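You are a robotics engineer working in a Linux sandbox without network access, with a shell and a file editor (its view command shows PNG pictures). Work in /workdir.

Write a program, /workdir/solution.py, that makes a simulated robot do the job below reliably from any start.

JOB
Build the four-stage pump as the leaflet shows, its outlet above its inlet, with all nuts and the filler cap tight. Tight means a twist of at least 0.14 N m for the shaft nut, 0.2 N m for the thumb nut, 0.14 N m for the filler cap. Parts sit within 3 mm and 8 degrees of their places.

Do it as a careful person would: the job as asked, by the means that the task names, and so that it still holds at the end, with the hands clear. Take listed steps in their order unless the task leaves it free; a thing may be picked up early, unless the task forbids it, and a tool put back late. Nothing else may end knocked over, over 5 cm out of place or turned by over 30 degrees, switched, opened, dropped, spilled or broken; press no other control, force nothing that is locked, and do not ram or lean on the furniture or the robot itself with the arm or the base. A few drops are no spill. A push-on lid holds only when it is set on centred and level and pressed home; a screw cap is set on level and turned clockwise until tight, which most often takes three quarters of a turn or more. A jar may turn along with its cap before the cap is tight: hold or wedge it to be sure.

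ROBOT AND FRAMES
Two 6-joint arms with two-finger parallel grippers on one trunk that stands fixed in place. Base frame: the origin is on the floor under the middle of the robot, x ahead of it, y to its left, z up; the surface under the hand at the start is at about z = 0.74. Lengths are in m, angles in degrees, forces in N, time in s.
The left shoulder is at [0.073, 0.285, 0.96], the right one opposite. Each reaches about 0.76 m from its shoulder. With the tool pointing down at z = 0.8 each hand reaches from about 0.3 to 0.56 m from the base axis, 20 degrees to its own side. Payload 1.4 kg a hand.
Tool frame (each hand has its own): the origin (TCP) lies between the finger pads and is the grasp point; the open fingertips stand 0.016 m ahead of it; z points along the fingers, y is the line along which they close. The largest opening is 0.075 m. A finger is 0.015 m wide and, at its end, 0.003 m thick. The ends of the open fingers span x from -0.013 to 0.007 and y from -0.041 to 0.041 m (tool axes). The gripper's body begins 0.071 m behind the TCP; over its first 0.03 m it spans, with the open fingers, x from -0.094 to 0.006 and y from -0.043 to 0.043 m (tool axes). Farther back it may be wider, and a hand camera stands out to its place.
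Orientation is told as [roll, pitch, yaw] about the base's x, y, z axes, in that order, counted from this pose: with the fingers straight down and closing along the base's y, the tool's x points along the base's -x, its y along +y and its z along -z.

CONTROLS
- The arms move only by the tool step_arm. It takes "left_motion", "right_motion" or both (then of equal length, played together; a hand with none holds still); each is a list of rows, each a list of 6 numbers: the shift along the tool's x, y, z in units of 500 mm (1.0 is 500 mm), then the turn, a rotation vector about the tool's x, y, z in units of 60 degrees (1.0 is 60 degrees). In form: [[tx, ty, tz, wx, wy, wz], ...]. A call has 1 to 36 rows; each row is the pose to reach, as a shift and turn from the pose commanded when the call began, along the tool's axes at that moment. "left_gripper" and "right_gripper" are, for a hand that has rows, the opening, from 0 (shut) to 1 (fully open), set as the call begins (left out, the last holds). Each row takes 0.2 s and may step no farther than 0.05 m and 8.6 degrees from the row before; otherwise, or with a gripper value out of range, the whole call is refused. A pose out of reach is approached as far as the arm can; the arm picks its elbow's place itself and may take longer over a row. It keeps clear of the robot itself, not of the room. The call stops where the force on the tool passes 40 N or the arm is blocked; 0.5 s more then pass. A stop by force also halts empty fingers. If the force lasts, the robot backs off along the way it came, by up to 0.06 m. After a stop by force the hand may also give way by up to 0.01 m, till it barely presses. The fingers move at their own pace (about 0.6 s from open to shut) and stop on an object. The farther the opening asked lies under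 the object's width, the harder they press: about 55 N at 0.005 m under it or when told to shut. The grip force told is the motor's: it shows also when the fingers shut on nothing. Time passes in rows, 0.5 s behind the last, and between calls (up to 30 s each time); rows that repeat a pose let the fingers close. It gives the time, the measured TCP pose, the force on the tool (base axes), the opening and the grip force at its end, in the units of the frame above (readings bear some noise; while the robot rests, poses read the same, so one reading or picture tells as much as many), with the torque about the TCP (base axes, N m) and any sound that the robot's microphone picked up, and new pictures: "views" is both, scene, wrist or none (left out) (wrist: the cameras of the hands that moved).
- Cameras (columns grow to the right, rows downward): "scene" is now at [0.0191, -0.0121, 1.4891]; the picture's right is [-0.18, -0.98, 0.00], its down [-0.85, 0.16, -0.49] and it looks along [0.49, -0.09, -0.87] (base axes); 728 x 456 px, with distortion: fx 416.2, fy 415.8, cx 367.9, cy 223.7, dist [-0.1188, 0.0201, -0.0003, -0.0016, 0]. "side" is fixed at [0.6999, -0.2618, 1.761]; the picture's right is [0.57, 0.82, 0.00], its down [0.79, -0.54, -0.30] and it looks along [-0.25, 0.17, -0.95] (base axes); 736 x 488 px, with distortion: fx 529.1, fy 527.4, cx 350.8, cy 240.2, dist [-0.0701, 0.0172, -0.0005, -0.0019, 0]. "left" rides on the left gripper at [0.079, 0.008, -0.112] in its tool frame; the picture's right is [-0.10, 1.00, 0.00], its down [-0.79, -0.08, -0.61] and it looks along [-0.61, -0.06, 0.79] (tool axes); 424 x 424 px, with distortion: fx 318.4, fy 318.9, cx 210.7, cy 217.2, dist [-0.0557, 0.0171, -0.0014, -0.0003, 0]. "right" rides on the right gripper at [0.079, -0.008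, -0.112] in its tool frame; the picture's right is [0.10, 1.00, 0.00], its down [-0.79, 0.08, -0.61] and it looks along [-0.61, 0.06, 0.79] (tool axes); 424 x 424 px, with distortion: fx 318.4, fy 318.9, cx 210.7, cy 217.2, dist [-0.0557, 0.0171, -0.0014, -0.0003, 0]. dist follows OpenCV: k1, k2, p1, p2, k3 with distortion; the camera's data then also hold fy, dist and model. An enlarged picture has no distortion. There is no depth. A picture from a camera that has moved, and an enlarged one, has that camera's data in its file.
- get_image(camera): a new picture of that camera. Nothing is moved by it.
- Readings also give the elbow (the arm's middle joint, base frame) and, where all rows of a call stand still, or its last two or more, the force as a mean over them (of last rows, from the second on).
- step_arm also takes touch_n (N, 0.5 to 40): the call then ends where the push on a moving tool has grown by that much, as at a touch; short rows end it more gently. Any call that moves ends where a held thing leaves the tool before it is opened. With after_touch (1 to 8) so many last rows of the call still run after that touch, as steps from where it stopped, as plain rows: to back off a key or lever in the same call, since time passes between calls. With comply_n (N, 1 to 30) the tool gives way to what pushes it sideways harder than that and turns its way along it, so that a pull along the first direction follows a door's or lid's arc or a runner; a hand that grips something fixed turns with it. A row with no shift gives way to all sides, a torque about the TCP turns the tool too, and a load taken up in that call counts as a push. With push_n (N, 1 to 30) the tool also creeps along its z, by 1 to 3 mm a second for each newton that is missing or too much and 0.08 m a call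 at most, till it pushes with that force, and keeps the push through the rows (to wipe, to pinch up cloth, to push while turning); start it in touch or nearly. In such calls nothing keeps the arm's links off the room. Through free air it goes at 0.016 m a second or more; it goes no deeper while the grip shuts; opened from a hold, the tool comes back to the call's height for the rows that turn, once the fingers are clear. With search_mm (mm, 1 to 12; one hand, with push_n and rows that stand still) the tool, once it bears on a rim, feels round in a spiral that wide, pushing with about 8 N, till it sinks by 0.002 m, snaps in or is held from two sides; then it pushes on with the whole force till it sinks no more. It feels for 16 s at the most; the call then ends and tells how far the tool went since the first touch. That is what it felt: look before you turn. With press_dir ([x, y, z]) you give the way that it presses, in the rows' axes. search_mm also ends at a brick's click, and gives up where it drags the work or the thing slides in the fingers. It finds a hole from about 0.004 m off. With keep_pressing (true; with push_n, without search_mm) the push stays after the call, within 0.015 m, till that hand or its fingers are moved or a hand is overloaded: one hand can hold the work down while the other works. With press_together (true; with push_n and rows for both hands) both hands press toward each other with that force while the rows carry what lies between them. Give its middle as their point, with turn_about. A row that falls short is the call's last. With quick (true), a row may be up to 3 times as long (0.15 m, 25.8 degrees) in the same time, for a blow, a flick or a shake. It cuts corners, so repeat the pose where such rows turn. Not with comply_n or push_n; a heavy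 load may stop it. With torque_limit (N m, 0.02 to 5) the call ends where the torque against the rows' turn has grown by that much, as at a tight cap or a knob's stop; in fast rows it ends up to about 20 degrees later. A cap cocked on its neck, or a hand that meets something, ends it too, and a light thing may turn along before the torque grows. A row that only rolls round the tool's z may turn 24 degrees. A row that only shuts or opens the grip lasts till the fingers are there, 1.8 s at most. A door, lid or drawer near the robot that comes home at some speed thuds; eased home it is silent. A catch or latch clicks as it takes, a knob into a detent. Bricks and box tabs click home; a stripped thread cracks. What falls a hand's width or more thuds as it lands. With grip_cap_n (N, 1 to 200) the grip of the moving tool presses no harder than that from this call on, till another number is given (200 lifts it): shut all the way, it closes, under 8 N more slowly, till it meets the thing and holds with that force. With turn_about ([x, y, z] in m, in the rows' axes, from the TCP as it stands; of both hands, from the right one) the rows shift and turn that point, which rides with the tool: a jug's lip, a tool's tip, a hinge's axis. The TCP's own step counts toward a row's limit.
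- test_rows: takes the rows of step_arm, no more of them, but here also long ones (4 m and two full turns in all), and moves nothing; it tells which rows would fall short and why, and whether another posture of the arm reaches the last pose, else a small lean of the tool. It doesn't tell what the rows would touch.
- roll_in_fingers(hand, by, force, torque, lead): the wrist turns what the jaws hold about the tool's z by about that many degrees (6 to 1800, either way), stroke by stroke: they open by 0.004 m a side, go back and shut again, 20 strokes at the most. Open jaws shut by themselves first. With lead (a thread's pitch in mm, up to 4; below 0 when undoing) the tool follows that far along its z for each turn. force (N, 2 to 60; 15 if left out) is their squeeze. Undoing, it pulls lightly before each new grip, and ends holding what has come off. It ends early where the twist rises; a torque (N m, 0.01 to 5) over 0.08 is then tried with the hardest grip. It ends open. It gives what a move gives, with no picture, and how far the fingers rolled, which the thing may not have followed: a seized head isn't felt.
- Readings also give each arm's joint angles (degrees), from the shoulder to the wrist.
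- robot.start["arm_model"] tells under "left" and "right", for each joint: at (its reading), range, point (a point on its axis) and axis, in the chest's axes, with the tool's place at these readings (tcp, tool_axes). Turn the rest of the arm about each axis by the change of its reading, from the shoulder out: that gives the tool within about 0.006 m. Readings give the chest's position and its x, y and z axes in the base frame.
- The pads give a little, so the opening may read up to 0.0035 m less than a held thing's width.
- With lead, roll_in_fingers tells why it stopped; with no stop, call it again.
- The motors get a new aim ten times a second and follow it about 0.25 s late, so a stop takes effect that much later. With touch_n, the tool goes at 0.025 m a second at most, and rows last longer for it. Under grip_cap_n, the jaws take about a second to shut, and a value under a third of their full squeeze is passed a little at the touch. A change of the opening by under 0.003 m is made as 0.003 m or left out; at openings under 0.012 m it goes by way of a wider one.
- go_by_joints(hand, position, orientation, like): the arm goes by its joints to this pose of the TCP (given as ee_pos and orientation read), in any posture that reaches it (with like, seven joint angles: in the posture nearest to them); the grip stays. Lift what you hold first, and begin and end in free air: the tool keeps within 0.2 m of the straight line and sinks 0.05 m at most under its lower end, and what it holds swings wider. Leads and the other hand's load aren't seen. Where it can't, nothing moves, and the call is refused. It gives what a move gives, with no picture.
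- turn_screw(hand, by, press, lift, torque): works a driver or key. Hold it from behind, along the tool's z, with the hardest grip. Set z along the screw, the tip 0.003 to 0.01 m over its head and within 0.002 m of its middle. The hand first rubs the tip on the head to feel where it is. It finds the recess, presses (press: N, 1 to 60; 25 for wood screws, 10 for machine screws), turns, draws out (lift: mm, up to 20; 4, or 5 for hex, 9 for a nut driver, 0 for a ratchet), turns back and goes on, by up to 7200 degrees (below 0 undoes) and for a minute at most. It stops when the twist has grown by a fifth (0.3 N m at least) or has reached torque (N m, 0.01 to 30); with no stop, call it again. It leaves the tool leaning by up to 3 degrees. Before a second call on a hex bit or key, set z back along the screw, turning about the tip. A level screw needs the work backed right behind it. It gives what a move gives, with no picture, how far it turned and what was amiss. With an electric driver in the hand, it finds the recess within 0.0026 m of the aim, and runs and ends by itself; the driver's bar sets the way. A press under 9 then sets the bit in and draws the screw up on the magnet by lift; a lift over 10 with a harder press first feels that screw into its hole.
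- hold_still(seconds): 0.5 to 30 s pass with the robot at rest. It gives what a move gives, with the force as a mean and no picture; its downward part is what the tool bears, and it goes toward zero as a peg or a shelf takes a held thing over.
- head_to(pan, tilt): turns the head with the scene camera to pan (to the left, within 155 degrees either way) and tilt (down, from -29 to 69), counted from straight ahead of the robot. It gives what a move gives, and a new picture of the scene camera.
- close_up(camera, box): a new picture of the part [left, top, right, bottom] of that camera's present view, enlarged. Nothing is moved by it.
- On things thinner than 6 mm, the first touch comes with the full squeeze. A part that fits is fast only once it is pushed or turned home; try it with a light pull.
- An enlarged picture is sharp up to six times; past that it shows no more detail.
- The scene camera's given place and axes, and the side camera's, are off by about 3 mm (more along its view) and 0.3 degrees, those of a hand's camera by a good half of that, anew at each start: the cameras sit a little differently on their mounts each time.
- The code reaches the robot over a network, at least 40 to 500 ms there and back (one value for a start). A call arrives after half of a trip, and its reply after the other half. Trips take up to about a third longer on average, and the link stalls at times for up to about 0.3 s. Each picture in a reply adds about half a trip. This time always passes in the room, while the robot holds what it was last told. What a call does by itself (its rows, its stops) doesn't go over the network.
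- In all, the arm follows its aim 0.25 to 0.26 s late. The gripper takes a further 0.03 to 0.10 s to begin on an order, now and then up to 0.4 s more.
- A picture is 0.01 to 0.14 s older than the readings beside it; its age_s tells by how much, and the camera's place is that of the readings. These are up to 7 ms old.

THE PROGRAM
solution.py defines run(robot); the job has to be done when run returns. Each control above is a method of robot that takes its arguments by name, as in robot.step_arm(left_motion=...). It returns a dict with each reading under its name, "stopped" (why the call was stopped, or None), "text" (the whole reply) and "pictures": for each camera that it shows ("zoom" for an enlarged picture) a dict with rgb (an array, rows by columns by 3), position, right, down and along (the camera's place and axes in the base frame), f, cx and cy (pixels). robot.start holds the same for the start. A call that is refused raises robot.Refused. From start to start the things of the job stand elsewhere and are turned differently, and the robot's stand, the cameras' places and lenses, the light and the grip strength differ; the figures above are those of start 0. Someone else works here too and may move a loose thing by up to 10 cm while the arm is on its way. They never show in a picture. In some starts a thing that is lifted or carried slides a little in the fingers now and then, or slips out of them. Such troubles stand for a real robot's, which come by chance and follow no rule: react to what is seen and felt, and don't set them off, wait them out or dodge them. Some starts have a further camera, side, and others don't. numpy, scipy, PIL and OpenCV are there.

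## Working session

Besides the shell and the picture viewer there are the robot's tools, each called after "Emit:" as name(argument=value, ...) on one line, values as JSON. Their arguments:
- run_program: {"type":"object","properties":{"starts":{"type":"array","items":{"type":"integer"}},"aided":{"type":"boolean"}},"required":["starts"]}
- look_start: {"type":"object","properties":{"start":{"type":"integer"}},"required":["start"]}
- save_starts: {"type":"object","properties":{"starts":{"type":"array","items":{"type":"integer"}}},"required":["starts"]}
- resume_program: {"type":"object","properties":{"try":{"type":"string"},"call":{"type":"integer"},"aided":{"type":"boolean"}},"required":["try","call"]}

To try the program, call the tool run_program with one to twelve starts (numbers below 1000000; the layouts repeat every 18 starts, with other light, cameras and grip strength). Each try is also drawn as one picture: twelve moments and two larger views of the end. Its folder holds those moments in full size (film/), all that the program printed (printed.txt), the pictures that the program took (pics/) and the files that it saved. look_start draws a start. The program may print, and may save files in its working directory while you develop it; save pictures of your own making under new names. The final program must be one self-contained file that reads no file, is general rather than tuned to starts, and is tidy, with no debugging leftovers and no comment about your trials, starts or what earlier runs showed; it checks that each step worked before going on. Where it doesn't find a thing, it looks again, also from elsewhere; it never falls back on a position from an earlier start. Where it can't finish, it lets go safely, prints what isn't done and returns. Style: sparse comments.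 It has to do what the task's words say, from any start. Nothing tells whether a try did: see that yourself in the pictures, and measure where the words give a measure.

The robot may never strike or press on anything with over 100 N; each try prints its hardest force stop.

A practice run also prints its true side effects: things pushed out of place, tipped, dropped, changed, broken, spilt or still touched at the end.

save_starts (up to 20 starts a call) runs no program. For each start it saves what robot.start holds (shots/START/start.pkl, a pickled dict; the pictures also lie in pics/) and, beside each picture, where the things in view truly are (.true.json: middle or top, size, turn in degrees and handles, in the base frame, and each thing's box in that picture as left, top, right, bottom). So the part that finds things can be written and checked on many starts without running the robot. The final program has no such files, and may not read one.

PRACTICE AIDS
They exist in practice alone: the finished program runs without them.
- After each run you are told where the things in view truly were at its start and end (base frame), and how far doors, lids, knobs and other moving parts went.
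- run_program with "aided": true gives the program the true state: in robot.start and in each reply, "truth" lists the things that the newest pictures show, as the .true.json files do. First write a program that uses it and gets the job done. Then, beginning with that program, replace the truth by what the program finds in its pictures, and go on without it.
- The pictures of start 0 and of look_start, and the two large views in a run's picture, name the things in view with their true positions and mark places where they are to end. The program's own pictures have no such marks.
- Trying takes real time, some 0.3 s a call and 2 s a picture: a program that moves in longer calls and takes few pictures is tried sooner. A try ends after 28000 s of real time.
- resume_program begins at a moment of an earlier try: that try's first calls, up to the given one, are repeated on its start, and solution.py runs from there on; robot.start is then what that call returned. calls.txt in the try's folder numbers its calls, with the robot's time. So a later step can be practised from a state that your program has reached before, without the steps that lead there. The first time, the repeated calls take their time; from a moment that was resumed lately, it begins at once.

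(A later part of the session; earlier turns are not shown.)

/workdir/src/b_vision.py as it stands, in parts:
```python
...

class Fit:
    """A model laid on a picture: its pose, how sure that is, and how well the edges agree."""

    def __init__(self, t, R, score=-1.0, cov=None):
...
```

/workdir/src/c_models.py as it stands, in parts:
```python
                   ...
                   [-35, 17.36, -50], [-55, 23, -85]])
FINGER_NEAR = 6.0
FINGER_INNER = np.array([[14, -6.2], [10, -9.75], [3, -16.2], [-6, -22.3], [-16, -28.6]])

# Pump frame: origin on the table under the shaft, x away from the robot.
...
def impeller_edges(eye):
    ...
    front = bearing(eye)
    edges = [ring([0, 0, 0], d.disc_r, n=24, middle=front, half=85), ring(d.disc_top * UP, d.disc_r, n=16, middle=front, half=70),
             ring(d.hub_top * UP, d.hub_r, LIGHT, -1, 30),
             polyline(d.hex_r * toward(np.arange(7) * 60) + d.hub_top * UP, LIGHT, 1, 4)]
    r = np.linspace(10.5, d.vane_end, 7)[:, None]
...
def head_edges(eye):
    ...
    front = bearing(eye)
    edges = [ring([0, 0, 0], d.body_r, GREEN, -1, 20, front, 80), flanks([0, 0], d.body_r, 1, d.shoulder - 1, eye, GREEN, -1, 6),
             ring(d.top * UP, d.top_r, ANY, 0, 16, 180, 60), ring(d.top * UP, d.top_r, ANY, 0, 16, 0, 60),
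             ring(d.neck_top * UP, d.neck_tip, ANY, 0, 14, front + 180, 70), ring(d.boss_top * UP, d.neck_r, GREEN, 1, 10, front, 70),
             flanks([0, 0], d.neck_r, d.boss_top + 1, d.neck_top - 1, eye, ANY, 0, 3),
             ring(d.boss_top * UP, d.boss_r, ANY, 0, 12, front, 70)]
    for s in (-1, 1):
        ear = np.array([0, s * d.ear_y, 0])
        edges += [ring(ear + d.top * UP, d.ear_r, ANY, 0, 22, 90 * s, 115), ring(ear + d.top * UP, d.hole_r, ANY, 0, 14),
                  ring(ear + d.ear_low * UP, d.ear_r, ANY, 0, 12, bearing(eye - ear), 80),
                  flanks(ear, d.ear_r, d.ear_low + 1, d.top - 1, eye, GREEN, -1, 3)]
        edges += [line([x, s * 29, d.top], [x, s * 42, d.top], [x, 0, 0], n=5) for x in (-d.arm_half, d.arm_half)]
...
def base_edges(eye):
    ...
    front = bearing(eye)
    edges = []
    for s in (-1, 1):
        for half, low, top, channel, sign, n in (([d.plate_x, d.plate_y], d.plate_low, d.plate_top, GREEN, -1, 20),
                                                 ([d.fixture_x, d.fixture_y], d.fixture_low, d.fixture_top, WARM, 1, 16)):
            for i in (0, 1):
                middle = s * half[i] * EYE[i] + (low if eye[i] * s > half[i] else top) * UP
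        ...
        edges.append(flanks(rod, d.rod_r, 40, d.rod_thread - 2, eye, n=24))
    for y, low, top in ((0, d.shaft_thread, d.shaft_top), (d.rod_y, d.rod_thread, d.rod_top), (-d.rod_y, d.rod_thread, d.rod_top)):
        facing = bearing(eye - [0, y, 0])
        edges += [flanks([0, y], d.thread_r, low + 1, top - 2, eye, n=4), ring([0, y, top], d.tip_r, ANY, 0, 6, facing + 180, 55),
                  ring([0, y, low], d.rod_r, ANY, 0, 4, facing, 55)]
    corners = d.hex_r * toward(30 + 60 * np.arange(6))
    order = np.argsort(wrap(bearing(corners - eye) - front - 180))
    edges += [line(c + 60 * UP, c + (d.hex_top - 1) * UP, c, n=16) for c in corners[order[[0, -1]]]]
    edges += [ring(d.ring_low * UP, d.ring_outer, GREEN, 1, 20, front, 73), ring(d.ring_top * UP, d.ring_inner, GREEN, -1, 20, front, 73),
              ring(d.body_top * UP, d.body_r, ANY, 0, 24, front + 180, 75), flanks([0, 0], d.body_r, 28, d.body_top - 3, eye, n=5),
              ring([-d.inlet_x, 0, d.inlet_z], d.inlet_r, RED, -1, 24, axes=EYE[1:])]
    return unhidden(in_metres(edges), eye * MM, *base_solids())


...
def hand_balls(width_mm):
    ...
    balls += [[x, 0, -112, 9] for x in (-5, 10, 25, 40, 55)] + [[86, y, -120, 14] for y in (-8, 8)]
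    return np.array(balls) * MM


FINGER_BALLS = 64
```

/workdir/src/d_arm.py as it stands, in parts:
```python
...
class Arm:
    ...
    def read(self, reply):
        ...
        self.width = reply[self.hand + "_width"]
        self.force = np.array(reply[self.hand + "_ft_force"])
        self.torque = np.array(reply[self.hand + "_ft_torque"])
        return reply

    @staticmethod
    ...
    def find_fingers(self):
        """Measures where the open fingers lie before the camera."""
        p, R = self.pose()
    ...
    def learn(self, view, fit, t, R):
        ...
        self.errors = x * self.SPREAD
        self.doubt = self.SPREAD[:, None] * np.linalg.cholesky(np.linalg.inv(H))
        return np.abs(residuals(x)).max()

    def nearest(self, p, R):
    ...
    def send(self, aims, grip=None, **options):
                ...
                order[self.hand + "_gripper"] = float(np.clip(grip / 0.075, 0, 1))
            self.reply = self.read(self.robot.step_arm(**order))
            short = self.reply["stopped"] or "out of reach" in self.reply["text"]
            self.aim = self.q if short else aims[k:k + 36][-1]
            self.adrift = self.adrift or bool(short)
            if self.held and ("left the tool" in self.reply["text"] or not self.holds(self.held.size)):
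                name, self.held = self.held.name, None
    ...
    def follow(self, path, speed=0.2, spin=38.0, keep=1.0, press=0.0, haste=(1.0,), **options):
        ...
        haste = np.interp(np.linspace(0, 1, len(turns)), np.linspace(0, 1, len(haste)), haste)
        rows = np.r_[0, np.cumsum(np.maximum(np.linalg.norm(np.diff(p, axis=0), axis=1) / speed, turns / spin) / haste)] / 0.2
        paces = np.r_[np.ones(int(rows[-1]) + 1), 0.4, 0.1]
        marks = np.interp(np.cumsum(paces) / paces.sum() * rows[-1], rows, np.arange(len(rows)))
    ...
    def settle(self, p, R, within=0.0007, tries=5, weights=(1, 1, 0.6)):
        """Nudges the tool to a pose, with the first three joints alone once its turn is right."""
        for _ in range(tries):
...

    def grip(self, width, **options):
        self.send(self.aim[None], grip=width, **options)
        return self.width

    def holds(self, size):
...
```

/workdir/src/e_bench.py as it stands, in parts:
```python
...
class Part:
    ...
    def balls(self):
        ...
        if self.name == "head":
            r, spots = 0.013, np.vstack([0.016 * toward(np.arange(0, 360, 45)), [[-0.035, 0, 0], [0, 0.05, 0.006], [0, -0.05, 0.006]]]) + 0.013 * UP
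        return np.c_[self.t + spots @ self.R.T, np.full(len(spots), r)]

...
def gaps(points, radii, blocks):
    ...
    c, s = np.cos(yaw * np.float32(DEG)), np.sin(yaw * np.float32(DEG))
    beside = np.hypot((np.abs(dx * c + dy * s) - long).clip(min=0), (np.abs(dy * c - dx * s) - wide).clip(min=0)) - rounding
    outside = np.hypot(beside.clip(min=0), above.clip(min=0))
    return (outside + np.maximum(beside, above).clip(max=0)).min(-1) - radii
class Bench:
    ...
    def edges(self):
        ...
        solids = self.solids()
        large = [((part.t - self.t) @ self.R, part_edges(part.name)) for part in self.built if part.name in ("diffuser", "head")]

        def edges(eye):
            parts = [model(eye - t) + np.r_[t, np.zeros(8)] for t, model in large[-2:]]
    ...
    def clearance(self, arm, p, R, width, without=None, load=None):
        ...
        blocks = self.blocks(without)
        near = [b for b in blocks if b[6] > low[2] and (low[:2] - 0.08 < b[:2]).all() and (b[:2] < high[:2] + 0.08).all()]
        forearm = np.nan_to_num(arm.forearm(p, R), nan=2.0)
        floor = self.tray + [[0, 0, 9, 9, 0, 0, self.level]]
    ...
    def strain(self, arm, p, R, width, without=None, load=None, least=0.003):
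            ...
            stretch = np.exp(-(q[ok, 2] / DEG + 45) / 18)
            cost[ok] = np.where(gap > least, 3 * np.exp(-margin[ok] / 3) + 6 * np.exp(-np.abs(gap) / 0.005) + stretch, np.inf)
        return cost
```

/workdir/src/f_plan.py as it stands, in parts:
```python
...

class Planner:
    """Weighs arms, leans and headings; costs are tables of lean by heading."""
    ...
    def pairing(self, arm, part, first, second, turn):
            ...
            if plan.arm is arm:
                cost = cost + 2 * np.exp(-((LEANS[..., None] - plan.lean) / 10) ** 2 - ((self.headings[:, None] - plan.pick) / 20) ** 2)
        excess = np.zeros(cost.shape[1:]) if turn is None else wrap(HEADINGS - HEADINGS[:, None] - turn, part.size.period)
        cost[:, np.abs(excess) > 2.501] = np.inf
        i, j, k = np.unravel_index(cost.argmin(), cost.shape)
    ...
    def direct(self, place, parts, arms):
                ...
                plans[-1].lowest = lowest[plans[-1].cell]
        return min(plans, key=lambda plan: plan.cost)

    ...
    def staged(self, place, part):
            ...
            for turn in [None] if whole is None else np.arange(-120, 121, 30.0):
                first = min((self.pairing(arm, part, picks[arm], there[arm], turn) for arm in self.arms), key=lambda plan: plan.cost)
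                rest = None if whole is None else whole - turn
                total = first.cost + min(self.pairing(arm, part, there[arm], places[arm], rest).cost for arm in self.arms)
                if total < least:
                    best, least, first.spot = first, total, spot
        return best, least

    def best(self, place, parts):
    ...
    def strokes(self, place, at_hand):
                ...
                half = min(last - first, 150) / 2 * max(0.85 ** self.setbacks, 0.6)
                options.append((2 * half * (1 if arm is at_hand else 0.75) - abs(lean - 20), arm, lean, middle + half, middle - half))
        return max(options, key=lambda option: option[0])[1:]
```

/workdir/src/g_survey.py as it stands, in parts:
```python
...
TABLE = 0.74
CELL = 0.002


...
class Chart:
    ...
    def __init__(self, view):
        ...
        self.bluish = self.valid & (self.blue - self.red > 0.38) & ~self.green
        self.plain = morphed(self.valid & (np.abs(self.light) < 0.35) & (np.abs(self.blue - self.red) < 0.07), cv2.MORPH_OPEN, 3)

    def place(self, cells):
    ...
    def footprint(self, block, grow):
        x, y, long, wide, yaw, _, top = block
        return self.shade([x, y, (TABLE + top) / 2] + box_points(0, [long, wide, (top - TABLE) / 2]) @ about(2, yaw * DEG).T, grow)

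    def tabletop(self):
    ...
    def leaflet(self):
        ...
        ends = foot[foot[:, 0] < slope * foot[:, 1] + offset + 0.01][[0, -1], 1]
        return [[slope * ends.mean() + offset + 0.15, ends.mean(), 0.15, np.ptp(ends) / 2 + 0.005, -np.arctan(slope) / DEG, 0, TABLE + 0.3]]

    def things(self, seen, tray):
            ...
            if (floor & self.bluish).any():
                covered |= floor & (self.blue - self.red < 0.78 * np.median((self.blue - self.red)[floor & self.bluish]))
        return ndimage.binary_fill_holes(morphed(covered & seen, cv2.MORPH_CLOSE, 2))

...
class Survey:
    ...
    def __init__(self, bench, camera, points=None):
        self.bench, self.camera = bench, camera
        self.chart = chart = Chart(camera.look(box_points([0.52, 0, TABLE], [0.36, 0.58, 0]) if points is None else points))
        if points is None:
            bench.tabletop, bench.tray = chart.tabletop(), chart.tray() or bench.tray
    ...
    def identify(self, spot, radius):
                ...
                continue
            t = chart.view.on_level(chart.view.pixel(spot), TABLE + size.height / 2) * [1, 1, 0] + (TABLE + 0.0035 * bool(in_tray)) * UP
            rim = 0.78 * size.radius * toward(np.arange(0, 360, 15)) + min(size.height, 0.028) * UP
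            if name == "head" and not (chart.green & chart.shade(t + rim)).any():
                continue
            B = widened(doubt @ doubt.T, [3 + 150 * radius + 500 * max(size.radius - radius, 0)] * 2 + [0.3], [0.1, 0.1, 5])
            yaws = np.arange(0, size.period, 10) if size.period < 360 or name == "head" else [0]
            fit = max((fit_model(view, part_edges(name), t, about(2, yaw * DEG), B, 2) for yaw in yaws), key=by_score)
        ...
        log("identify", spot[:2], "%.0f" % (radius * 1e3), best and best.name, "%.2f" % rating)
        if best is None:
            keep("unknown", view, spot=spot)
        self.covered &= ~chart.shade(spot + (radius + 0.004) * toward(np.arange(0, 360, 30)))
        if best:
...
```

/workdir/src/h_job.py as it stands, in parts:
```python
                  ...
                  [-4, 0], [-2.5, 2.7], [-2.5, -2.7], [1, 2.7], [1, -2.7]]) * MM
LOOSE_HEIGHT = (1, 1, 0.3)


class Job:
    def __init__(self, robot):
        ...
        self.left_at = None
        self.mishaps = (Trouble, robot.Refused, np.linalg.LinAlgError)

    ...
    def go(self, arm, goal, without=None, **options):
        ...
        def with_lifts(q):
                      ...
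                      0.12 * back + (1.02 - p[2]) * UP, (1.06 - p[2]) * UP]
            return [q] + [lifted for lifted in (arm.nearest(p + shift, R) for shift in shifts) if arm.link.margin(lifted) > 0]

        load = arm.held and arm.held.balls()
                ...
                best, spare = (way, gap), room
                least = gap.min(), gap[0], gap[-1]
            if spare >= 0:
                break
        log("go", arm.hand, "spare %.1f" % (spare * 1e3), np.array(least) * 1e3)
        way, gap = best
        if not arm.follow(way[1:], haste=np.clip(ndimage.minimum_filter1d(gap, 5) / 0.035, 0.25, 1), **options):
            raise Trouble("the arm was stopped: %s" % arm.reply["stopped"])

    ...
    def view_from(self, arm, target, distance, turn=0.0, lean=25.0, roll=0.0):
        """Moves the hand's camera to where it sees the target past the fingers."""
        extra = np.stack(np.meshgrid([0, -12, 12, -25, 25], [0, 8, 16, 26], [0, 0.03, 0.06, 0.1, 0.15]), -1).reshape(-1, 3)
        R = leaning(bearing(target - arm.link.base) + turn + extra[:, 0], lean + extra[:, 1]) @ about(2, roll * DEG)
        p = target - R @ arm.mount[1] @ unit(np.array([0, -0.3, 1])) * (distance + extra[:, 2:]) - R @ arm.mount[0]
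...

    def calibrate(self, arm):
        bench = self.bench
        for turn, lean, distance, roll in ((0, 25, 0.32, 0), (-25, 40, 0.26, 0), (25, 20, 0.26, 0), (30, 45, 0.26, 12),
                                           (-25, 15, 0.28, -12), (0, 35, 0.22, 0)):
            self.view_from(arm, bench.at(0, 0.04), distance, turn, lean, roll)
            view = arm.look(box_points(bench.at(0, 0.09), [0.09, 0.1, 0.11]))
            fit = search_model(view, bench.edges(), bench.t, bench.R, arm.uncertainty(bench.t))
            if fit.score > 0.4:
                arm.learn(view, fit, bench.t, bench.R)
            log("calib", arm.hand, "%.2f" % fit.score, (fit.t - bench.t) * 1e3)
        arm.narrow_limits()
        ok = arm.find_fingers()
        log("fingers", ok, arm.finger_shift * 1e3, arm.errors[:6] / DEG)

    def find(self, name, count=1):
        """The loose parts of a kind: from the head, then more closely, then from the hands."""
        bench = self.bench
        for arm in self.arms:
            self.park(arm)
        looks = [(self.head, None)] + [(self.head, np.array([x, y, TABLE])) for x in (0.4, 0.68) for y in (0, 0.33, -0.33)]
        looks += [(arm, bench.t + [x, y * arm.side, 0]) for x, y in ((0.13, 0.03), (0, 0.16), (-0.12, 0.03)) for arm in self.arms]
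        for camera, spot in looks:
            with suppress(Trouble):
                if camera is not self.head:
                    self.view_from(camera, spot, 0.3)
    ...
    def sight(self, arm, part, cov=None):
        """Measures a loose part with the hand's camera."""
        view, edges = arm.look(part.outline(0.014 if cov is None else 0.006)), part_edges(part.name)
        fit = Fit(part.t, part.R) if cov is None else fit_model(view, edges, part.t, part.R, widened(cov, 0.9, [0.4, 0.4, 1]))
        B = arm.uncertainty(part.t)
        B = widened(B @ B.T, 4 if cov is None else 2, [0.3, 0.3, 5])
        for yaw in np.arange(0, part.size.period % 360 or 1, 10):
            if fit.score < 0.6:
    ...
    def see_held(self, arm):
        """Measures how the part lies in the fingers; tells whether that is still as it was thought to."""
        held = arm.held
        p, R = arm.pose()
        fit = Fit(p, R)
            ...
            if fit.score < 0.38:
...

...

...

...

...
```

```bash
cd /workdir; cp -r src bak/src_pre_tidy; cat dev/sub.py; cat > /tmp/tidy.py <<'E'
exec(open('/workdir/dev/sub.py').read())
sub('b_vision.py',
('''class Fit:
    """A model laid on a picture: its pose, how sure that is, and how well the edges agree."""
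''','''class Fit:
    """A model laid on a picture: its pose, how well the edges agree, and how sure the pose is."""
'''))
sub('c_models.py',
('''    edges = [ring([0, 0, 0], d.disc_r, n=24, middle=front, half=85), ring(d.disc_top * UP, d.disc_r, n=16, middle=front, half=70),
''','''    edges = [ring([0, 0, 0], d.disc_r, n=24, middle=front, half=85),
             ring(d.disc_top * UP, d.disc_r, n=16, middle=front, half=70),
'''),
('''    edges = [ring([0, 0, 0], d.body_r, GREEN, -1, 20, front, 80), flanks([0, 0], d.body_r, 1, d.shoulder - 1, eye, GREEN, -1, 6),
''','''    edges = [ring([0, 0, 0], d.body_r, GREEN, -1, 20, front, 80),
             flanks([0, 0], d.body_r, 1, d.shoulder - 1, eye, GREEN, -1, 6),
'''),
('''             ring(d.neck_top * UP, d.neck_tip, ANY, 0, 14, front + 180, 70), ring(d.boss_top * UP, d.neck_r, GREEN, 1, 10, front, 70),
''','''             ring(d.neck_top * UP, d.neck_tip, ANY, 0, 14, front + 180, 70),
             ring(d.boss_top * UP, d.neck_r, GREEN, 1, 10, front, 70),
'''),
('''        edges += [ring(ear + d.top * UP, d.ear_r, ANY, 0, 22, 90 * s, 115), ring(ear + d.top * UP, d.hole_r, ANY, 0, 14),
''','''        edges += [ring(ear + d.top * UP, d.ear_r, ANY, 0, 22, 90 * s, 115),
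                  ring(ear + d.top * UP, d.hole_r, ANY, 0, 14),
'''),
('''    edges = []
    for s in (-1, 1):
        for half, low, top, channel, sign, n in (([d.plate_x, d.plate_y], d.plate_low, d.plate_top, GREEN, -1, 20),
                                                 ([d.fixture_x, d.fixture_y], d.fixture_low, d.fixture_top, WARM, 1, 16)):
''','''    plates = [([d.plate_x, d.plate_y], d.plate_low, d.plate_top, GREEN, -1, 20),
              ([d.fixture_x, d.fixture_y], d.fixture_low, d.fixture_top, WARM, 1, 16)]
    threads = [(0, d.shaft_thread, d.shaft_top)] + [(y, d.rod_thread, d.rod_top) for y in (d.rod_y, -d.rod_y)]
    edges = []
    for s in (-1, 1):
        for half, low, top, channel, sign, n in plates:
'''),
('''    for y, low, top in ((0, d.shaft_thread, d.shaft_top), (d.rod_y, d.rod_thread, d.rod_top), (-d.rod_y, d.rod_thread, d.rod_top)):
''','''    for y, low, top in threads:
'''),
('''        edges += [flanks([0, y], d.thread_r, low + 1, top - 2, eye, n=4), ring([0, y, top], d.tip_r, ANY, 0, 6, facing + 180, 55),
''','''        edges += [flanks([0, y], d.thread_r, low + 1, top - 2, eye, n=4),
                  ring([0, y, top], d.tip_r, ANY, 0, 6, facing + 180, 55),
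'''),
('''    edges += [ring(d.ring_low * UP, d.ring_outer, GREEN, 1, 20, front, 73), ring(d.ring_top * UP, d.ring_inner, GREEN, -1, 20, front, 73),
              ring(d.body_top * UP, d.body_r, ANY, 0, 24, front + 180, 75), flanks([0, 0], d.body_r, 28, d.body_top - 3, eye, n=5),
''','''    edges += [ring(d.ring_low * UP, d.ring_outer, GREEN, 1, 20, front, 73),
              ring(d.ring_top * UP, d.ring_inner, GREEN, -1, 20, front, 73),
              ring(d.body_top * UP, d.body_r, ANY, 0, 24, front + 180, 75),
              flanks([0, 0], d.body_r, 28, d.body_top - 3, eye, n=5),
'''),
('''FINGER_NEAR = 6.0
''','''FINGER_NEAR = 6.0
FINGER_BALLS = 64
'''),
('''    return np.array(balls) * MM


FINGER_BALLS = 64
''','''    return np.array(balls) * MM
'''))
sub('d_arm.py',
('''        rows = np.r_[0, np.cumsum(np.maximum(np.linalg.norm(np.diff(p, axis=0), axis=1) / speed, turns / spin) / haste)] / 0.2
''','''        seconds = np.maximum(np.linalg.norm(np.diff(p, axis=0), axis=1) / speed, turns / spin) / haste
        rows = np.r_[0, np.cumsum(seconds)] / 0.2
'''),
('''        self.doubt = self.SPREAD[:, None] * np.linalg.cholesky(np.linalg.inv(H))
        return np.abs(residuals(x)).max()
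''','''        self.doubt = self.SPREAD[:, None] * np.linalg.cholesky(np.linalg.inv(H))
'''),
('''        self.force = np.array(reply[self.hand + "_ft_force"])
        self.torque = np.array(reply[self.hand + "_ft_torque"])
        return reply
''','''        self.stopped = reply.get("stopped")
'''),
('''            self.reply = self.read(self.robot.step_arm(**order))
            short = self.reply["stopped"] or "out of reach" in self.reply["text"]
''','''            reply = self.robot.step_arm(**order)
            self.read(reply)
            short = self.stopped or "out of reach" in reply["text"]
'''),
('''("left the tool" in self.reply["text"] or''','''("left the tool" in reply["text"] or'''),
('''    def grip(self, width, **options):
        self.send(self.aim[None], grip=width, **options)
        return self.width
''','''    def grip(self, width):
        self.send(self.aim[None], grip=width)
'''),
('''        """Measures where the open fingers lie before the camera."""''','''        """Measures where the open fingers lie before the camera; tells whether they were found."""'''),
('''        """Nudges the tool to a pose, with the first three joints alone once its turn is right."""''',
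 '''        """Nudges the tool to a pose, by the first three joints alone once its turn is right; gives the miss."""'''))
sub('e_bench.py',
('''            r, spots = 0.013, np.vstack([0.016 * toward(np.arange(0, 360, 45)), [[-0.035, 0, 0], [0, 0.05, 0.006], [0, -0.05, 0.006]]]) + 0.013 * UP
''','''            r, port_and_ears = 0.013, [[-0.035, 0, 0], [0, 0.05, 0.006], [0, -0.05, 0.006]]
            spots = np.vstack([0.016 * toward(np.arange(0, 360, 45)), port_and_ears]) + r * UP
'''),
('''    beside = np.hypot((np.abs(dx * c + dy * s) - long).clip(min=0), (np.abs(dy * c - dx * s) - wide).clip(min=0)) - rounding
''','''    along, across = np.abs(dx * c + dy * s) - long, np.abs(dy * c - dx * s) - wide
    beside = np.hypot(along.clip(min=0), across.clip(min=0)) - rounding
'''),
('''        large = [((part.t - self.t) @ self.R, part_edges(part.name)) for part in self.built if part.name in ("diffuser", "head")]
''','''        large = [((part.t - self.t) @ self.R, part_edges(part.name))
                 for part in self.built if part.name in ("diffuser", "head")]
'''),
('''        near = [b for b in blocks if b[6] > low[2] and (low[:2] - 0.08 < b[:2]).all() and (b[:2] < high[:2] + 0.08).all()]
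''','''        near = [b for b in blocks if b[6] > low[2] and ((low[:2] - 0.08 < b[:2]) & (b[:2] < high[:2] + 0.08)).all()]
'''),
('''            cost[ok] = np.where(gap > least, 3 * np.exp(-margin[ok] / 3) + 6 * np.exp(-np.abs(gap) / 0.005) + stretch, np.inf)
''','''            nearness = 3 * np.exp(-margin[ok] / 3) + 6 * np.exp(-np.abs(gap) / 0.005)
            cost[ok] = np.where(gap > least, nearness + stretch, np.inf)
'''))
sub('f_plan.py',
('''                cost = cost + 2 * np.exp(-((LEANS[..., None] - plan.lean) / 10) ** 2 - ((self.headings[:, None] - plan.pick) / 20) ** 2)
        excess = np.zeros(cost.shape[1:]) if turn is None else wrap(HEADINGS - HEADINGS[:, None] - turn, part.size.period)
''','''                apart = ((LEANS[..., None] - plan.lean) / 10) ** 2 + ((self.headings[:, None] - plan.pick) / 20) ** 2
                cost = cost + 2 * np.exp(-apart)
        turns = HEADINGS - HEADINGS[:, None]
        excess = np.zeros(turns.shape) if turn is None else wrap(turns - turn, part.size.period)
'''),
('''                first = min((self.pairing(arm, part, picks[arm], there[arm], turn) for arm in self.arms), key=lambda plan: plan.cost)
                rest = None if whole is None else whole - turn
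                total = first.cost + min(self.pairing(arm, part, there[arm], places[arm], rest).cost for arm in self.arms)
                if total < least:
                    best, least, first.spot = first, total, spot
''','''                rest = None if whole is None else whole - turn
                first = min((self.pairing(arm, part, picks[arm], there[arm], turn) for arm in self.arms), key=by_cost)
                second = min((self.pairing(arm, part, there[arm], places[arm], rest) for arm in self.arms), key=by_cost)
                if first.cost + second.cost < least:
                    best, least, first.spot = first, first.cost + second.cost, spot
'''),
('''        return min(plans, key=lambda plan: plan.cost)''','''        return min(plans, key=by_cost)'''),
('''class Planner:''','''def by_cost(plan):
    return plan.cost


class Planner:'''),
('''                options.append((2 * half * (1 if arm is at_hand else 0.75) - abs(lean - 20), arm, lean, middle + half, middle - half))
''','''                merit = 2 * half * (1 if arm is at_hand else 0.75) - abs(lean - 20)
                options.append((merit, arm, lean, middle + half, middle - half))
'''))
sub('g_survey.py',
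('''        self.plain = morphed(self.valid & (np.abs(self.light) < 0.35) & (np.abs(self.blue - self.red) < 0.07), cv2.MORPH_OPEN, 3)
''','''        like_table = self.valid & (np.abs(self.light) < 0.35) & (np.abs(self.blue - self.red) < 0.07)
        self.plain = morphed(like_table, cv2.MORPH_OPEN, 3)
'''),
('''        return self.shade([x, y, (TABLE + top) / 2] + box_points(0, [long, wide, (top - TABLE) / 2]) @ about(2, yaw * DEG).T, grow)
''','''        corners = box_points(0, [long, wide, (top - TABLE) / 2]) @ about(2, yaw * DEG).T
        return self.shade([x, y, (TABLE + top) / 2] + corners, grow)
'''),
('''        return [[slope * ends.mean() + offset + 0.15, ends.mean(), 0.15, np.ptp(ends) / 2 + 0.005, -np.arctan(slope) / DEG, 0, TABLE + 0.3]]
''','''        y, yaw = ends.mean(), -np.arctan(slope) / DEG
        return [[slope * y + offset + 0.15, y, 0.15, np.ptp(ends) / 2 + 0.005, yaw, 0, TABLE + 0.3]]
'''),
('''                covered |= floor & (self.blue - self.red < 0.78 * np.median((self.blue - self.red)[floor & self.bluish]))
''','''                blueness = self.blue - self.red
                covered |= floor & (blueness < 0.78 * np.median(blueness[floor & self.bluish]))
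'''),
('''        self.chart = chart = Chart(camera.look(box_points([0.52, 0, TABLE], [0.36, 0.58, 0]) if points is None else points))
''','''        self.chart = chart = Chart(camera.look(WHOLE_TABLE if points is None else points))
'''),
('''CELL = 0.002
''','''WHOLE_TABLE = box_points([0.52, 0, TABLE], [0.36, 0.58, 0])
CELL = 0.002
'''),
('''            t = chart.view.on_level(chart.view.pixel(spot), TABLE + size.height / 2) * [1, 1, 0] + (TABLE + 0.0035 * bool(in_tray)) * UP
''','''            t = chart.view.on_level(chart.view.pixel(spot), TABLE + size.height / 2)
            t[2] = TABLE + 0.0035 * bool(in_tray)
'''),
('''            B = widened(doubt @ doubt.T, [3 + 150 * radius + 500 * max(size.radius - radius, 0)] * 2 + [0.3], [0.1, 0.1, 5])
''','''            shift = 3 + 150 * radius + 500 * max(size.radius - radius, 0)
            B = widened(doubt @ doubt.T, [shift, shift, 0.3], [0.1, 0.1, 5])
'''),
('''        if best is None:
            keep("unknown", view, spot=spot)
''',''))
sub('h_job.py',
('''            return [q] + [lifted for lifted in (arm.nearest(p + shift, R) for shift in shifts) if arm.link.margin(lifted) > 0]
''','''            lifts = [arm.nearest(p + shift, R) for shift in shifts]
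            return [q] + [lifted for lifted in lifts if arm.link.margin(lifted) > 0]
'''),
('''                least = gap.min(), gap[0], gap[-1]
''',''),
('''        log("go", arm.hand, "spare %.1f" % (spare * 1e3), np.array(least) * 1e3)''','''        log("go", arm.hand, "spare %.1f" % (spare * 1e3), best[1].min() * 1e3)'''),
('''"the arm was stopped: %s" % arm.reply["stopped"])''','''"the arm was stopped: %s" % (arm.stopped or "out of reach"))'''),
('''        extra = np.stack(np.meshgrid([0, -12, 12, -25, 25], [0, 8, 16, 26], [0, 0.03, 0.06, 0.1, 0.15]), -1).reshape(-1, 3)
''','''        turns, leans, distances = [0, -12, 12, -25, 25], [0, 8, 16, 26], [0, 0.03, 0.06, 0.1, 0.15]
        extra = np.stack(np.meshgrid(turns, leans, distances), -1).reshape(-1, 3)
'''),
('''    def calibrate(self, arm):
        bench = self.bench
        for turn, lean, distance, roll in ((0, 25, 0.32, 0), (-25, 40, 0.26, 0), (25, 20, 0.26, 0), (30, 45, 0.26, 12),
                                           (-25, 15, 0.28, -12), (0, 35, 0.22, 0)):
            self.view_from(arm, bench.at(0, 0.04), distance, turn, lean, roll)
            view = arm.look(box_points(bench.at(0, 0.09), [0.09, 0.1, 0.11]))
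            fit = search_model(view, bench.edges(), bench.t, bench.R, arm.uncertainty(bench.t))
            if fit.score > 0.4:
                arm.learn(view, fit, bench.t, bench.R)
            log("calib", arm.hand, "%.2f" % fit.score, (fit.t - bench.t) * 1e3)
        arm.narrow_limits()
        ok = arm.find_fingers()
        log("fingers", ok, arm.finger_shift * 1e3, arm.errors[:6] / DEG)
''','''    def calibrate(self, arm):
        """Learns the arm's errors from views of the pump's base."""
        bench = self.bench
        for distance, turn, lean, roll in CALIBRATION_VIEWS:
            with suppress(*self.mishaps):
                self.view_from(arm, bench.at(0, 0.04), distance, turn, lean, roll)
                view = arm.look(box_points(bench.at(0, 0.09), [0.09, 0.1, 0.11]))
                fit = search_model(view, bench.edges(), bench.t, bench.R, arm.uncertainty(bench.t))
                log("calib", arm.hand, "%.2f" % fit.score, (fit.t - bench.t) * 1e3)
                if fit.score > 0.4:
                    arm.learn(view, fit, bench.t, bench.R)
        if len(arm.sightings) < 2:
            raise Trouble("the %s hand's camera does not find the pump" % arm.hand)
        arm.narrow_limits()
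        found = arm.find_fingers()
        self.park(arm)
        if not found:
            arm.find_fingers()
        log("fingers", found, arm.finger_shift * 1e3, arm.errors[:6] / DEG)
'''),
('''            self.calibrate(arm)
            self.park(arm)
''','''            self.calibrate(arm)
'''),
('''LOOSE_HEIGHT = (1, 1, 0.3)
''','''LOOSE_HEIGHT = (1, 1, 0.3)
CALIBRATION_VIEWS = [(0.32, 0, 25, 0), (0.26, -25, 40, 0), (0.26, 25, 20, 0), (0.26, 30, 45, 12), (0.28, -25, 15, -12),
                     (0.22, 0, 35, 0)]
'''),
('''        looks = [(self.head, None)] + [(self.head, np.array([x, y, TABLE])) for x in (0.4, 0.68) for y in (0, 0.33, -0.33)]
        looks += [(arm, bench.t + [x, y * arm.side, 0]) for x, y in ((0.13, 0.03), (0, 0.16), (-0.12, 0.03)) for arm in self.arms]
''','''        looks = [(self.head, None)]
        looks += [(self.head, np.array([x, y, TABLE])) for x in (0.4, 0.68) for y in (0, 0.33, -0.33)]
        looks += [(arm, bench.t + [x, y * arm.side, 0])
                  for x, y in ((0.13, 0.03), (0, 0.16), (-0.12, 0.03)) for arm in self.arms]
'''),
('''        fit = Fit(part.t, part.R) if cov is None else fit_model(view, edges, part.t, part.R, widened(cov, 0.9, [0.4, 0.4, 1]))
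''','''        fit = Fit(part.t, part.R)
        if cov is not None:
            fit = fit_model(view, edges, part.t, part.R, widened(cov, 0.9, [0.4, 0.4, 1]))
'''),
('''        """Measures a loose part with the hand's camera."""''','''        """Measures a loose part with the hand's camera; gives how sure that is."""'''),
('''        held = arm.held
        p, R = arm.pose()
        fit = Fit(p, R)
''','''        held, edges = arm.held, part_edges(arm.held.name)
        p, R = arm.pose()
        fit = Fit(p, R)
'''),
('''search_model(view, part_edges(held.name), p + R @ held.t''','''search_model(view, edges, p + R @ held.t'''),
('''        return view, (fit if fit.score > 0.35 else Fit(bench.t, bench.R))''','''        return fit if fit.score > 0.35 else Fit(bench.t, bench.R)'''),
('''        _, pump = self.see_pump(arm, min(max(heights) + 0.02, 0.17))''','''        pump = self.see_pump(arm, min(max(heights) + 0.02, 0.17))'''),
('''            _, pump = self.see_pump(arm, place.entry - 0.02)''','''            pump = self.see_pump(arm, place.entry - 0.02)'''),
('''        _, pump = self.see_pump(arm, z + 0.04)''','''        pump = self.see_pump(arm, z + 0.04)'''),
('''            _, pump = self.see_pump(arm, min(z, 0.17))''','''            pump = self.see_pump(arm, min(z, 0.17))'''),
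('''        guesses = [Part(place.name, pump.t + pump.R @ [0, place.y, z], pump.R @ about(2, yaw * DEG)) for z in heights for yaw in yaws]
''','''        guesses = [Part(place.name, pump.t + pump.R @ [0, place.y, z], pump.R @ about(2, yaw * DEG))
                   for z in heights for yaw in yaws]
'''),
('''        miss = arm.settle(p, R)
        if miss > 0.005:
''','''        if arm.settle(p, R) > 0.005:
'''),
('''        log("gripped", part.name, "miss %.1f" % (miss * 1e3), "width %.1f" % (arm.width * 1e3), (arm.pose()[0] - p) * 1e3, arm.force)''',
 '''        log("gripped", part.name, "width %.1f" % (arm.width * 1e3), (arm.pose()[0] - p) * 1e3)'''),
('''(arm.pose()[0] - p) * 1e3, arm.force)
        arm.straight(p + way - ''','''(arm.pose()[0] - p) * 1e3)
        arm.straight(p + way - '''),
('''(arm.pose()[0] - p - way) * 1e3, arm.force)''','''(arm.pose()[0] - p - way) * 1e3)'''),
('''            miss = arm.settle(*goal, weights=LOOSE_HEIGHT)
            log("lined up %.1f" % (miss * 1e3))
''','''            arm.settle(*goal, weights=LOOSE_HEIGHT)
'''),
('''            log("lower %.1f" % (z * 1e3), (arm.pose()[0] - pose_at(z)[0]) * 1e3, arm.force)''','''            log("lower %.1f" % (z * 1e3), (arm.pose()[0] - pose_at(z)[0]) * 1e3)'''),
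('''"pushed", (arm.pose()[0] - pose_at(z)[0]) * 1e3, arm.force)''','''"pushed", (arm.pose()[0] - pose_at(z)[0]) * 1e3)'''),
('''            arm.follow([arm.angles(*pose_at(z - 0.0015, -a, spot)) for a in np.linspace(0, turn, 10)[1:]], spin=30, torque_limit=place.torque)
''','''            first_turn = [arm.angles(*pose_at(z - 0.0015, -a, spot)) for a in np.linspace(0, turn, 10)[1:]]
            arm.follow(first_turn, spin=30, torque_limit=place.torque)
'''),
('''        width, top = {"diffuser": (0.03, size.height), "impeller": (0.022, 0.009), "head": (0.036, HEAD.top * MM)}.get(
            place.name, (0.013, size.height))
''','''        faces = {"diffuser": (0.03, size.height), "impeller": (0.022, 0.009), "head": (0.036, HEAD.top * MM)}
        width, top = faces.get(place.name, (0.013, size.height))
'''),
('''        cost = sum(bench.strain(arm, *bearing_on(bench, height, headings, leans), width, least=-0.002) for height in (z, place.seat))
''','''        cost = sum(bench.strain(arm, *bearing_on(bench, height, headings, leans), width, least=-0.002)
                   for height in (z, place.seat))
'''),
('''1e3, arm.force, arm.torque, arm.width)
            turned''','''1e3, arm.width)
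            turned'''),
('''            free = swing(z - 0.002, first, first - 30, spin=20, torque_limit=1.5 * place.torque)
            log("firm", free, "%.0f" % (first - bearing(-arm.pose()[1][:, 0])), arm.force, arm.torque, arm.width)
''','''            swing(z - 0.002, first, first - 30, spin=20, torque_limit=1.5 * place.torque)
            log("firm", not arm.stopped, "%.0f" % (first - bearing(-arm.pose()[1][:, 0])), arm.width)
'''),
('''        self.mishaps = (Trouble, robot.Refused, np.linalg.LinAlgError)''','''        self.mishaps = (Trouble, robot.Refused, ValueError, cv2.error)'''),
('''    except job.mishaps as trouble:
        print("Stopped''','''    except Exception as trouble:
        print("Stopped'''),
('''        for place in STEPS[self.done:]:
            checkpoint(self.done, self)''','''        for place in STEPS[self.done:]:
            checkpoint(self.done, self)'''),
)
E
python3 /tmp/tidy.py; grep -n 'arm.force\|\.reply\|\.torque,' src/*.py | cut -c1-140; grep -n '\.grip(' src/*.py | cut -c1-130
```

```text
def sub(f,*pairs):
    s=open('/workdir/src/'+f).read()
    for a,b in pairs:
        assert s.count(a)==1,(f,a,s.count(a))
        s=s.replace(a,b)
    open('/workdir/src/'+f,'w').write(s)
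src/h_job.py:206:        arm.grip(size.opening)
src/h_job.py:214:        arm.grip(size.squeeze)
src/h_job.py:235:        arm.grip(width)
src/h_job.py:283:        arm.grip(0.0)
src/h_job.py:437:        arm.grip(width)
src/h_job.py:487:            arm.grip(size.squeeze)
src/h_job.py:495:            arm.grip(size.opening)
src/h_job.py:502:            arm.grip(size.squeeze)
src/h_job.py:505:            arm.grip(size.opening)
src/h_job.py:523:            arm.grip(min(arm.width + 0.012, 0.075))
```

```bash
cd /workdir; tail -40 runs/039_start220/calls.txt | cut -c1-260; ls runs/039_start220/pics | wc -l; ls runs/039_start220/pics | tail -6; ls runs/039_start220/film; df -h . | tail -1; du -sh runs
```

```text
1236 1884.7 s step_arm
1237 1886.5 s step_arm
1238 1890.9 s step_arm
1239 1892.4 s step_arm
1240 1898.2 s step_arm
1241 1900.2 s step_arm
1242 1904.6 s step_arm
1243 1904.8 s close_up
1244 1905.1 s close_up
1245 1906.3 s step_arm
1246 1911.7 s step_arm
1247 1912.5 s step_arm
1248 1916.9 s step_arm
1249 1918.4 s step_arm
1250 1925.8 s step_arm
1251 1926.7 s step_arm
1252 1931.1 s step_arm
1253 1932.1 s step_arm
1254 1941.3 s step_arm
1255 1942.2 s step_arm
1256 1946.6 s step_arm
1257 1947.6 s step_arm
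1258 1955.8 s step_arm
1259 1956.8 s step_arm
1260 1959.8 s step_arm
1261 1961.3 s step_arm
1262 1962.2 s step_arm
1263 1963.2 s step_arm
1264 1964.5 s step_arm
1265 1966.0 s step_arm
1266 1968.8 s step_arm
1267 1969.8 s step_arm
1268 1973.8 s step_arm
1269 1974.5 s go_by_joints
1270 1974.6 s close_up
1271 1974.9 s close_up
1272 1975.9 s step_arm
1273 1978.9 s step_arm
1274 1979.9 s step_arm
1275 1980.0 s close_up
916
978_zoom.json
978_zoom.png
996_zoom.json
996_zoom.png
997_zoom.json
997_zoom.png
00_0s.png
01_49s.png
02_110s.png
03_171s.png
04_277s.png
05_433s.png
06_663s.png
07_822s.png
08_1020s.png
09_1262s.png
10_1635s.png
11_1980s.png
/dev/vda        252G  9.6G   72G  12% /
8.1G	runs
```

```bash
cd /workdir; cat > dev/final.py <<'E'
import ast, glob, re, collections, builtins
src = ''.join(open(f).read() for f in sorted(glob.glob('/workdir/src/*.py')))
out = ''.join(l for l in src.splitlines(True) if not re.match(r'\s*(log|keep|checkpoint)\(', l))
tree = ast.parse(out)
open('/workdir/solution.py', 'w').write(out)
print('lines', out.count('\n'), 'long', [i + 1 for i, l in enumerate(out.split('\n')) if len(l) > 120])
loads = collections.Counter(n.id for n in ast.walk(tree) if isinstance(n, ast.Name) and isinstance(n.ctx, ast.Load))
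attrs = collections.Counter(n.attr for n in ast.walk(tree) if isinstance(n, ast.Attribute) and isinstance(n.ctx, ast.Load))
top = set()
for n in tree.body:
    if isinstance(n, (ast.FunctionDef, ast.ClassDef)): top.add(n.name)
    elif isinstance(n, ast.Assign): top |= {m.id for t in n.targets for m in ast.walk(t) if isinstance(m, ast.Name)}
    elif isinstance(n, (ast.Import, ast.ImportFrom)): top |= {a.asname or a.name for a in n.names}
print('unused top', [n for n in top if not loads[n]])
for c in tree.body:
    if isinstance(c, ast.ClassDef):
        print(end=''.join('unused method %s.%s\n' % (c.name, f.name) for f in c.body if isinstance(f, ast.FunctionDef) and not attrs[f.name] and f.name[0] != '_'))
print('attrs stored not read', {n.attr for n in ast.walk(tree) if isinstance(n, ast.Attribute) and isinstance(n.ctx, ast.Store)} - set(attrs))
print('keywords not read', {k.arg for n in ast.walk(tree) if isinstance(n, ast.Call) and getattr(n.func, 'id', '') == 'SimpleNamespace' for k in n.keywords} - set(attrs))
funcs = [f for f in tree.body if isinstance(f, ast.FunctionDef)] + [f for c in tree.body if isinstance(c, ast.ClassDef) for f in c.body if isinstance(f, ast.FunctionDef)]
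for f in funcs:
    st = {n.id for n in ast.walk(f) if isinstance(n, ast.Name) and isinstance(n.ctx, ast.Store)} | {n.arg for n in ast.walk(f) if isinstance(n, ast.arg)}
    st |= {n.name for n in ast.walk(f) if isinstance(n, (ast.FunctionDef, ast.ExceptHandler)) and n is not f and n.name}
    ld = {n.id for n in ast.walk(f) if isinstance(n, ast.Name) and isinstance(n.ctx, ast.Load)}
    if st - ld - {'_', 'self'}: print('unused in', f.name, st - ld - {'_', 'self'})
    if ld - st - top - set(dir(builtins)): print('UNDEFINED in', f.name, ld - st - top - set(dir(builtins)))
E
python3 dev/final.py; python3 -c "
import sys; sys.path.insert(0,'/workdir'); import solution; print(len(solution.STEPS))"; rm -rf __pycache__; grep -n '#' solution.py | cut -c1-150; grep -n 'print(\|open(' solution.py
```

```text
lines 2008 long []
unused top ['run']
attrs stored not read set()
keywords not read set()
unused in finger_edges {'eye'}
19
141:# ---------------------------------------------------------------- pictures and edge models
207:# An edge model has one row a point: place, tangent, outward direction, channel, sign of the step outward.
400:# ---------------------------------------------------------------- shapes, in mm
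405:# A finger along its length (tool z): its thickness and its far edge (tool x); the near edge is straight.
412:# Pump frame: origin on the table under the shaft, x away from the robot.
429:# Turned parts: rims as (radius, height, the half that shows), walls as (radius, low, high), knurl as (lobes, depth).
606:# ---------------------------------------------------------------- the arms
631:    # Joint offsets, sag, shift and turn of the arm's base, shift and turn of the tool.
850:# ---------------------------------------------------------------- what stands where
1037:# ---------------------------------------------------------------- the steps and how to reach them
1214:# ---------------------------------------------------------------- surveying the table
1419:# ---------------------------------------------------------------- the job
1422:# Where to try a part on its post, ahead and aside. A push makes the soft hand slide ahead, so most fall short.
1440:    # ------------------------------------------------------------ getting about
1494:    # ------------------------------------------------------------ looking
1600:    # ------------------------------------------------------------ handling
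1711:    # ------------------------------------------------------------ putting parts on
1874:                        # The nut no longer sinks, so the fingers are slipping round it.
1900:    # ------------------------------------------------------------ the whole job
1291:    def footprint(self, block, grow):
1332:            floor = self.footprint(block, -5)
1333:            covered &= ~self.footprint(block, 2)
1369:            self.seen &= ~chart.footprint(block, 2)
1987:        print("The hands could not be taken clear.")
2004:        print("Stopped: %s. Not done: %s." % (trouble, ", ".join(place.name for place in STEPS[job.done:])))
2008:            print("The pump does not stand true in its fixture.")
```

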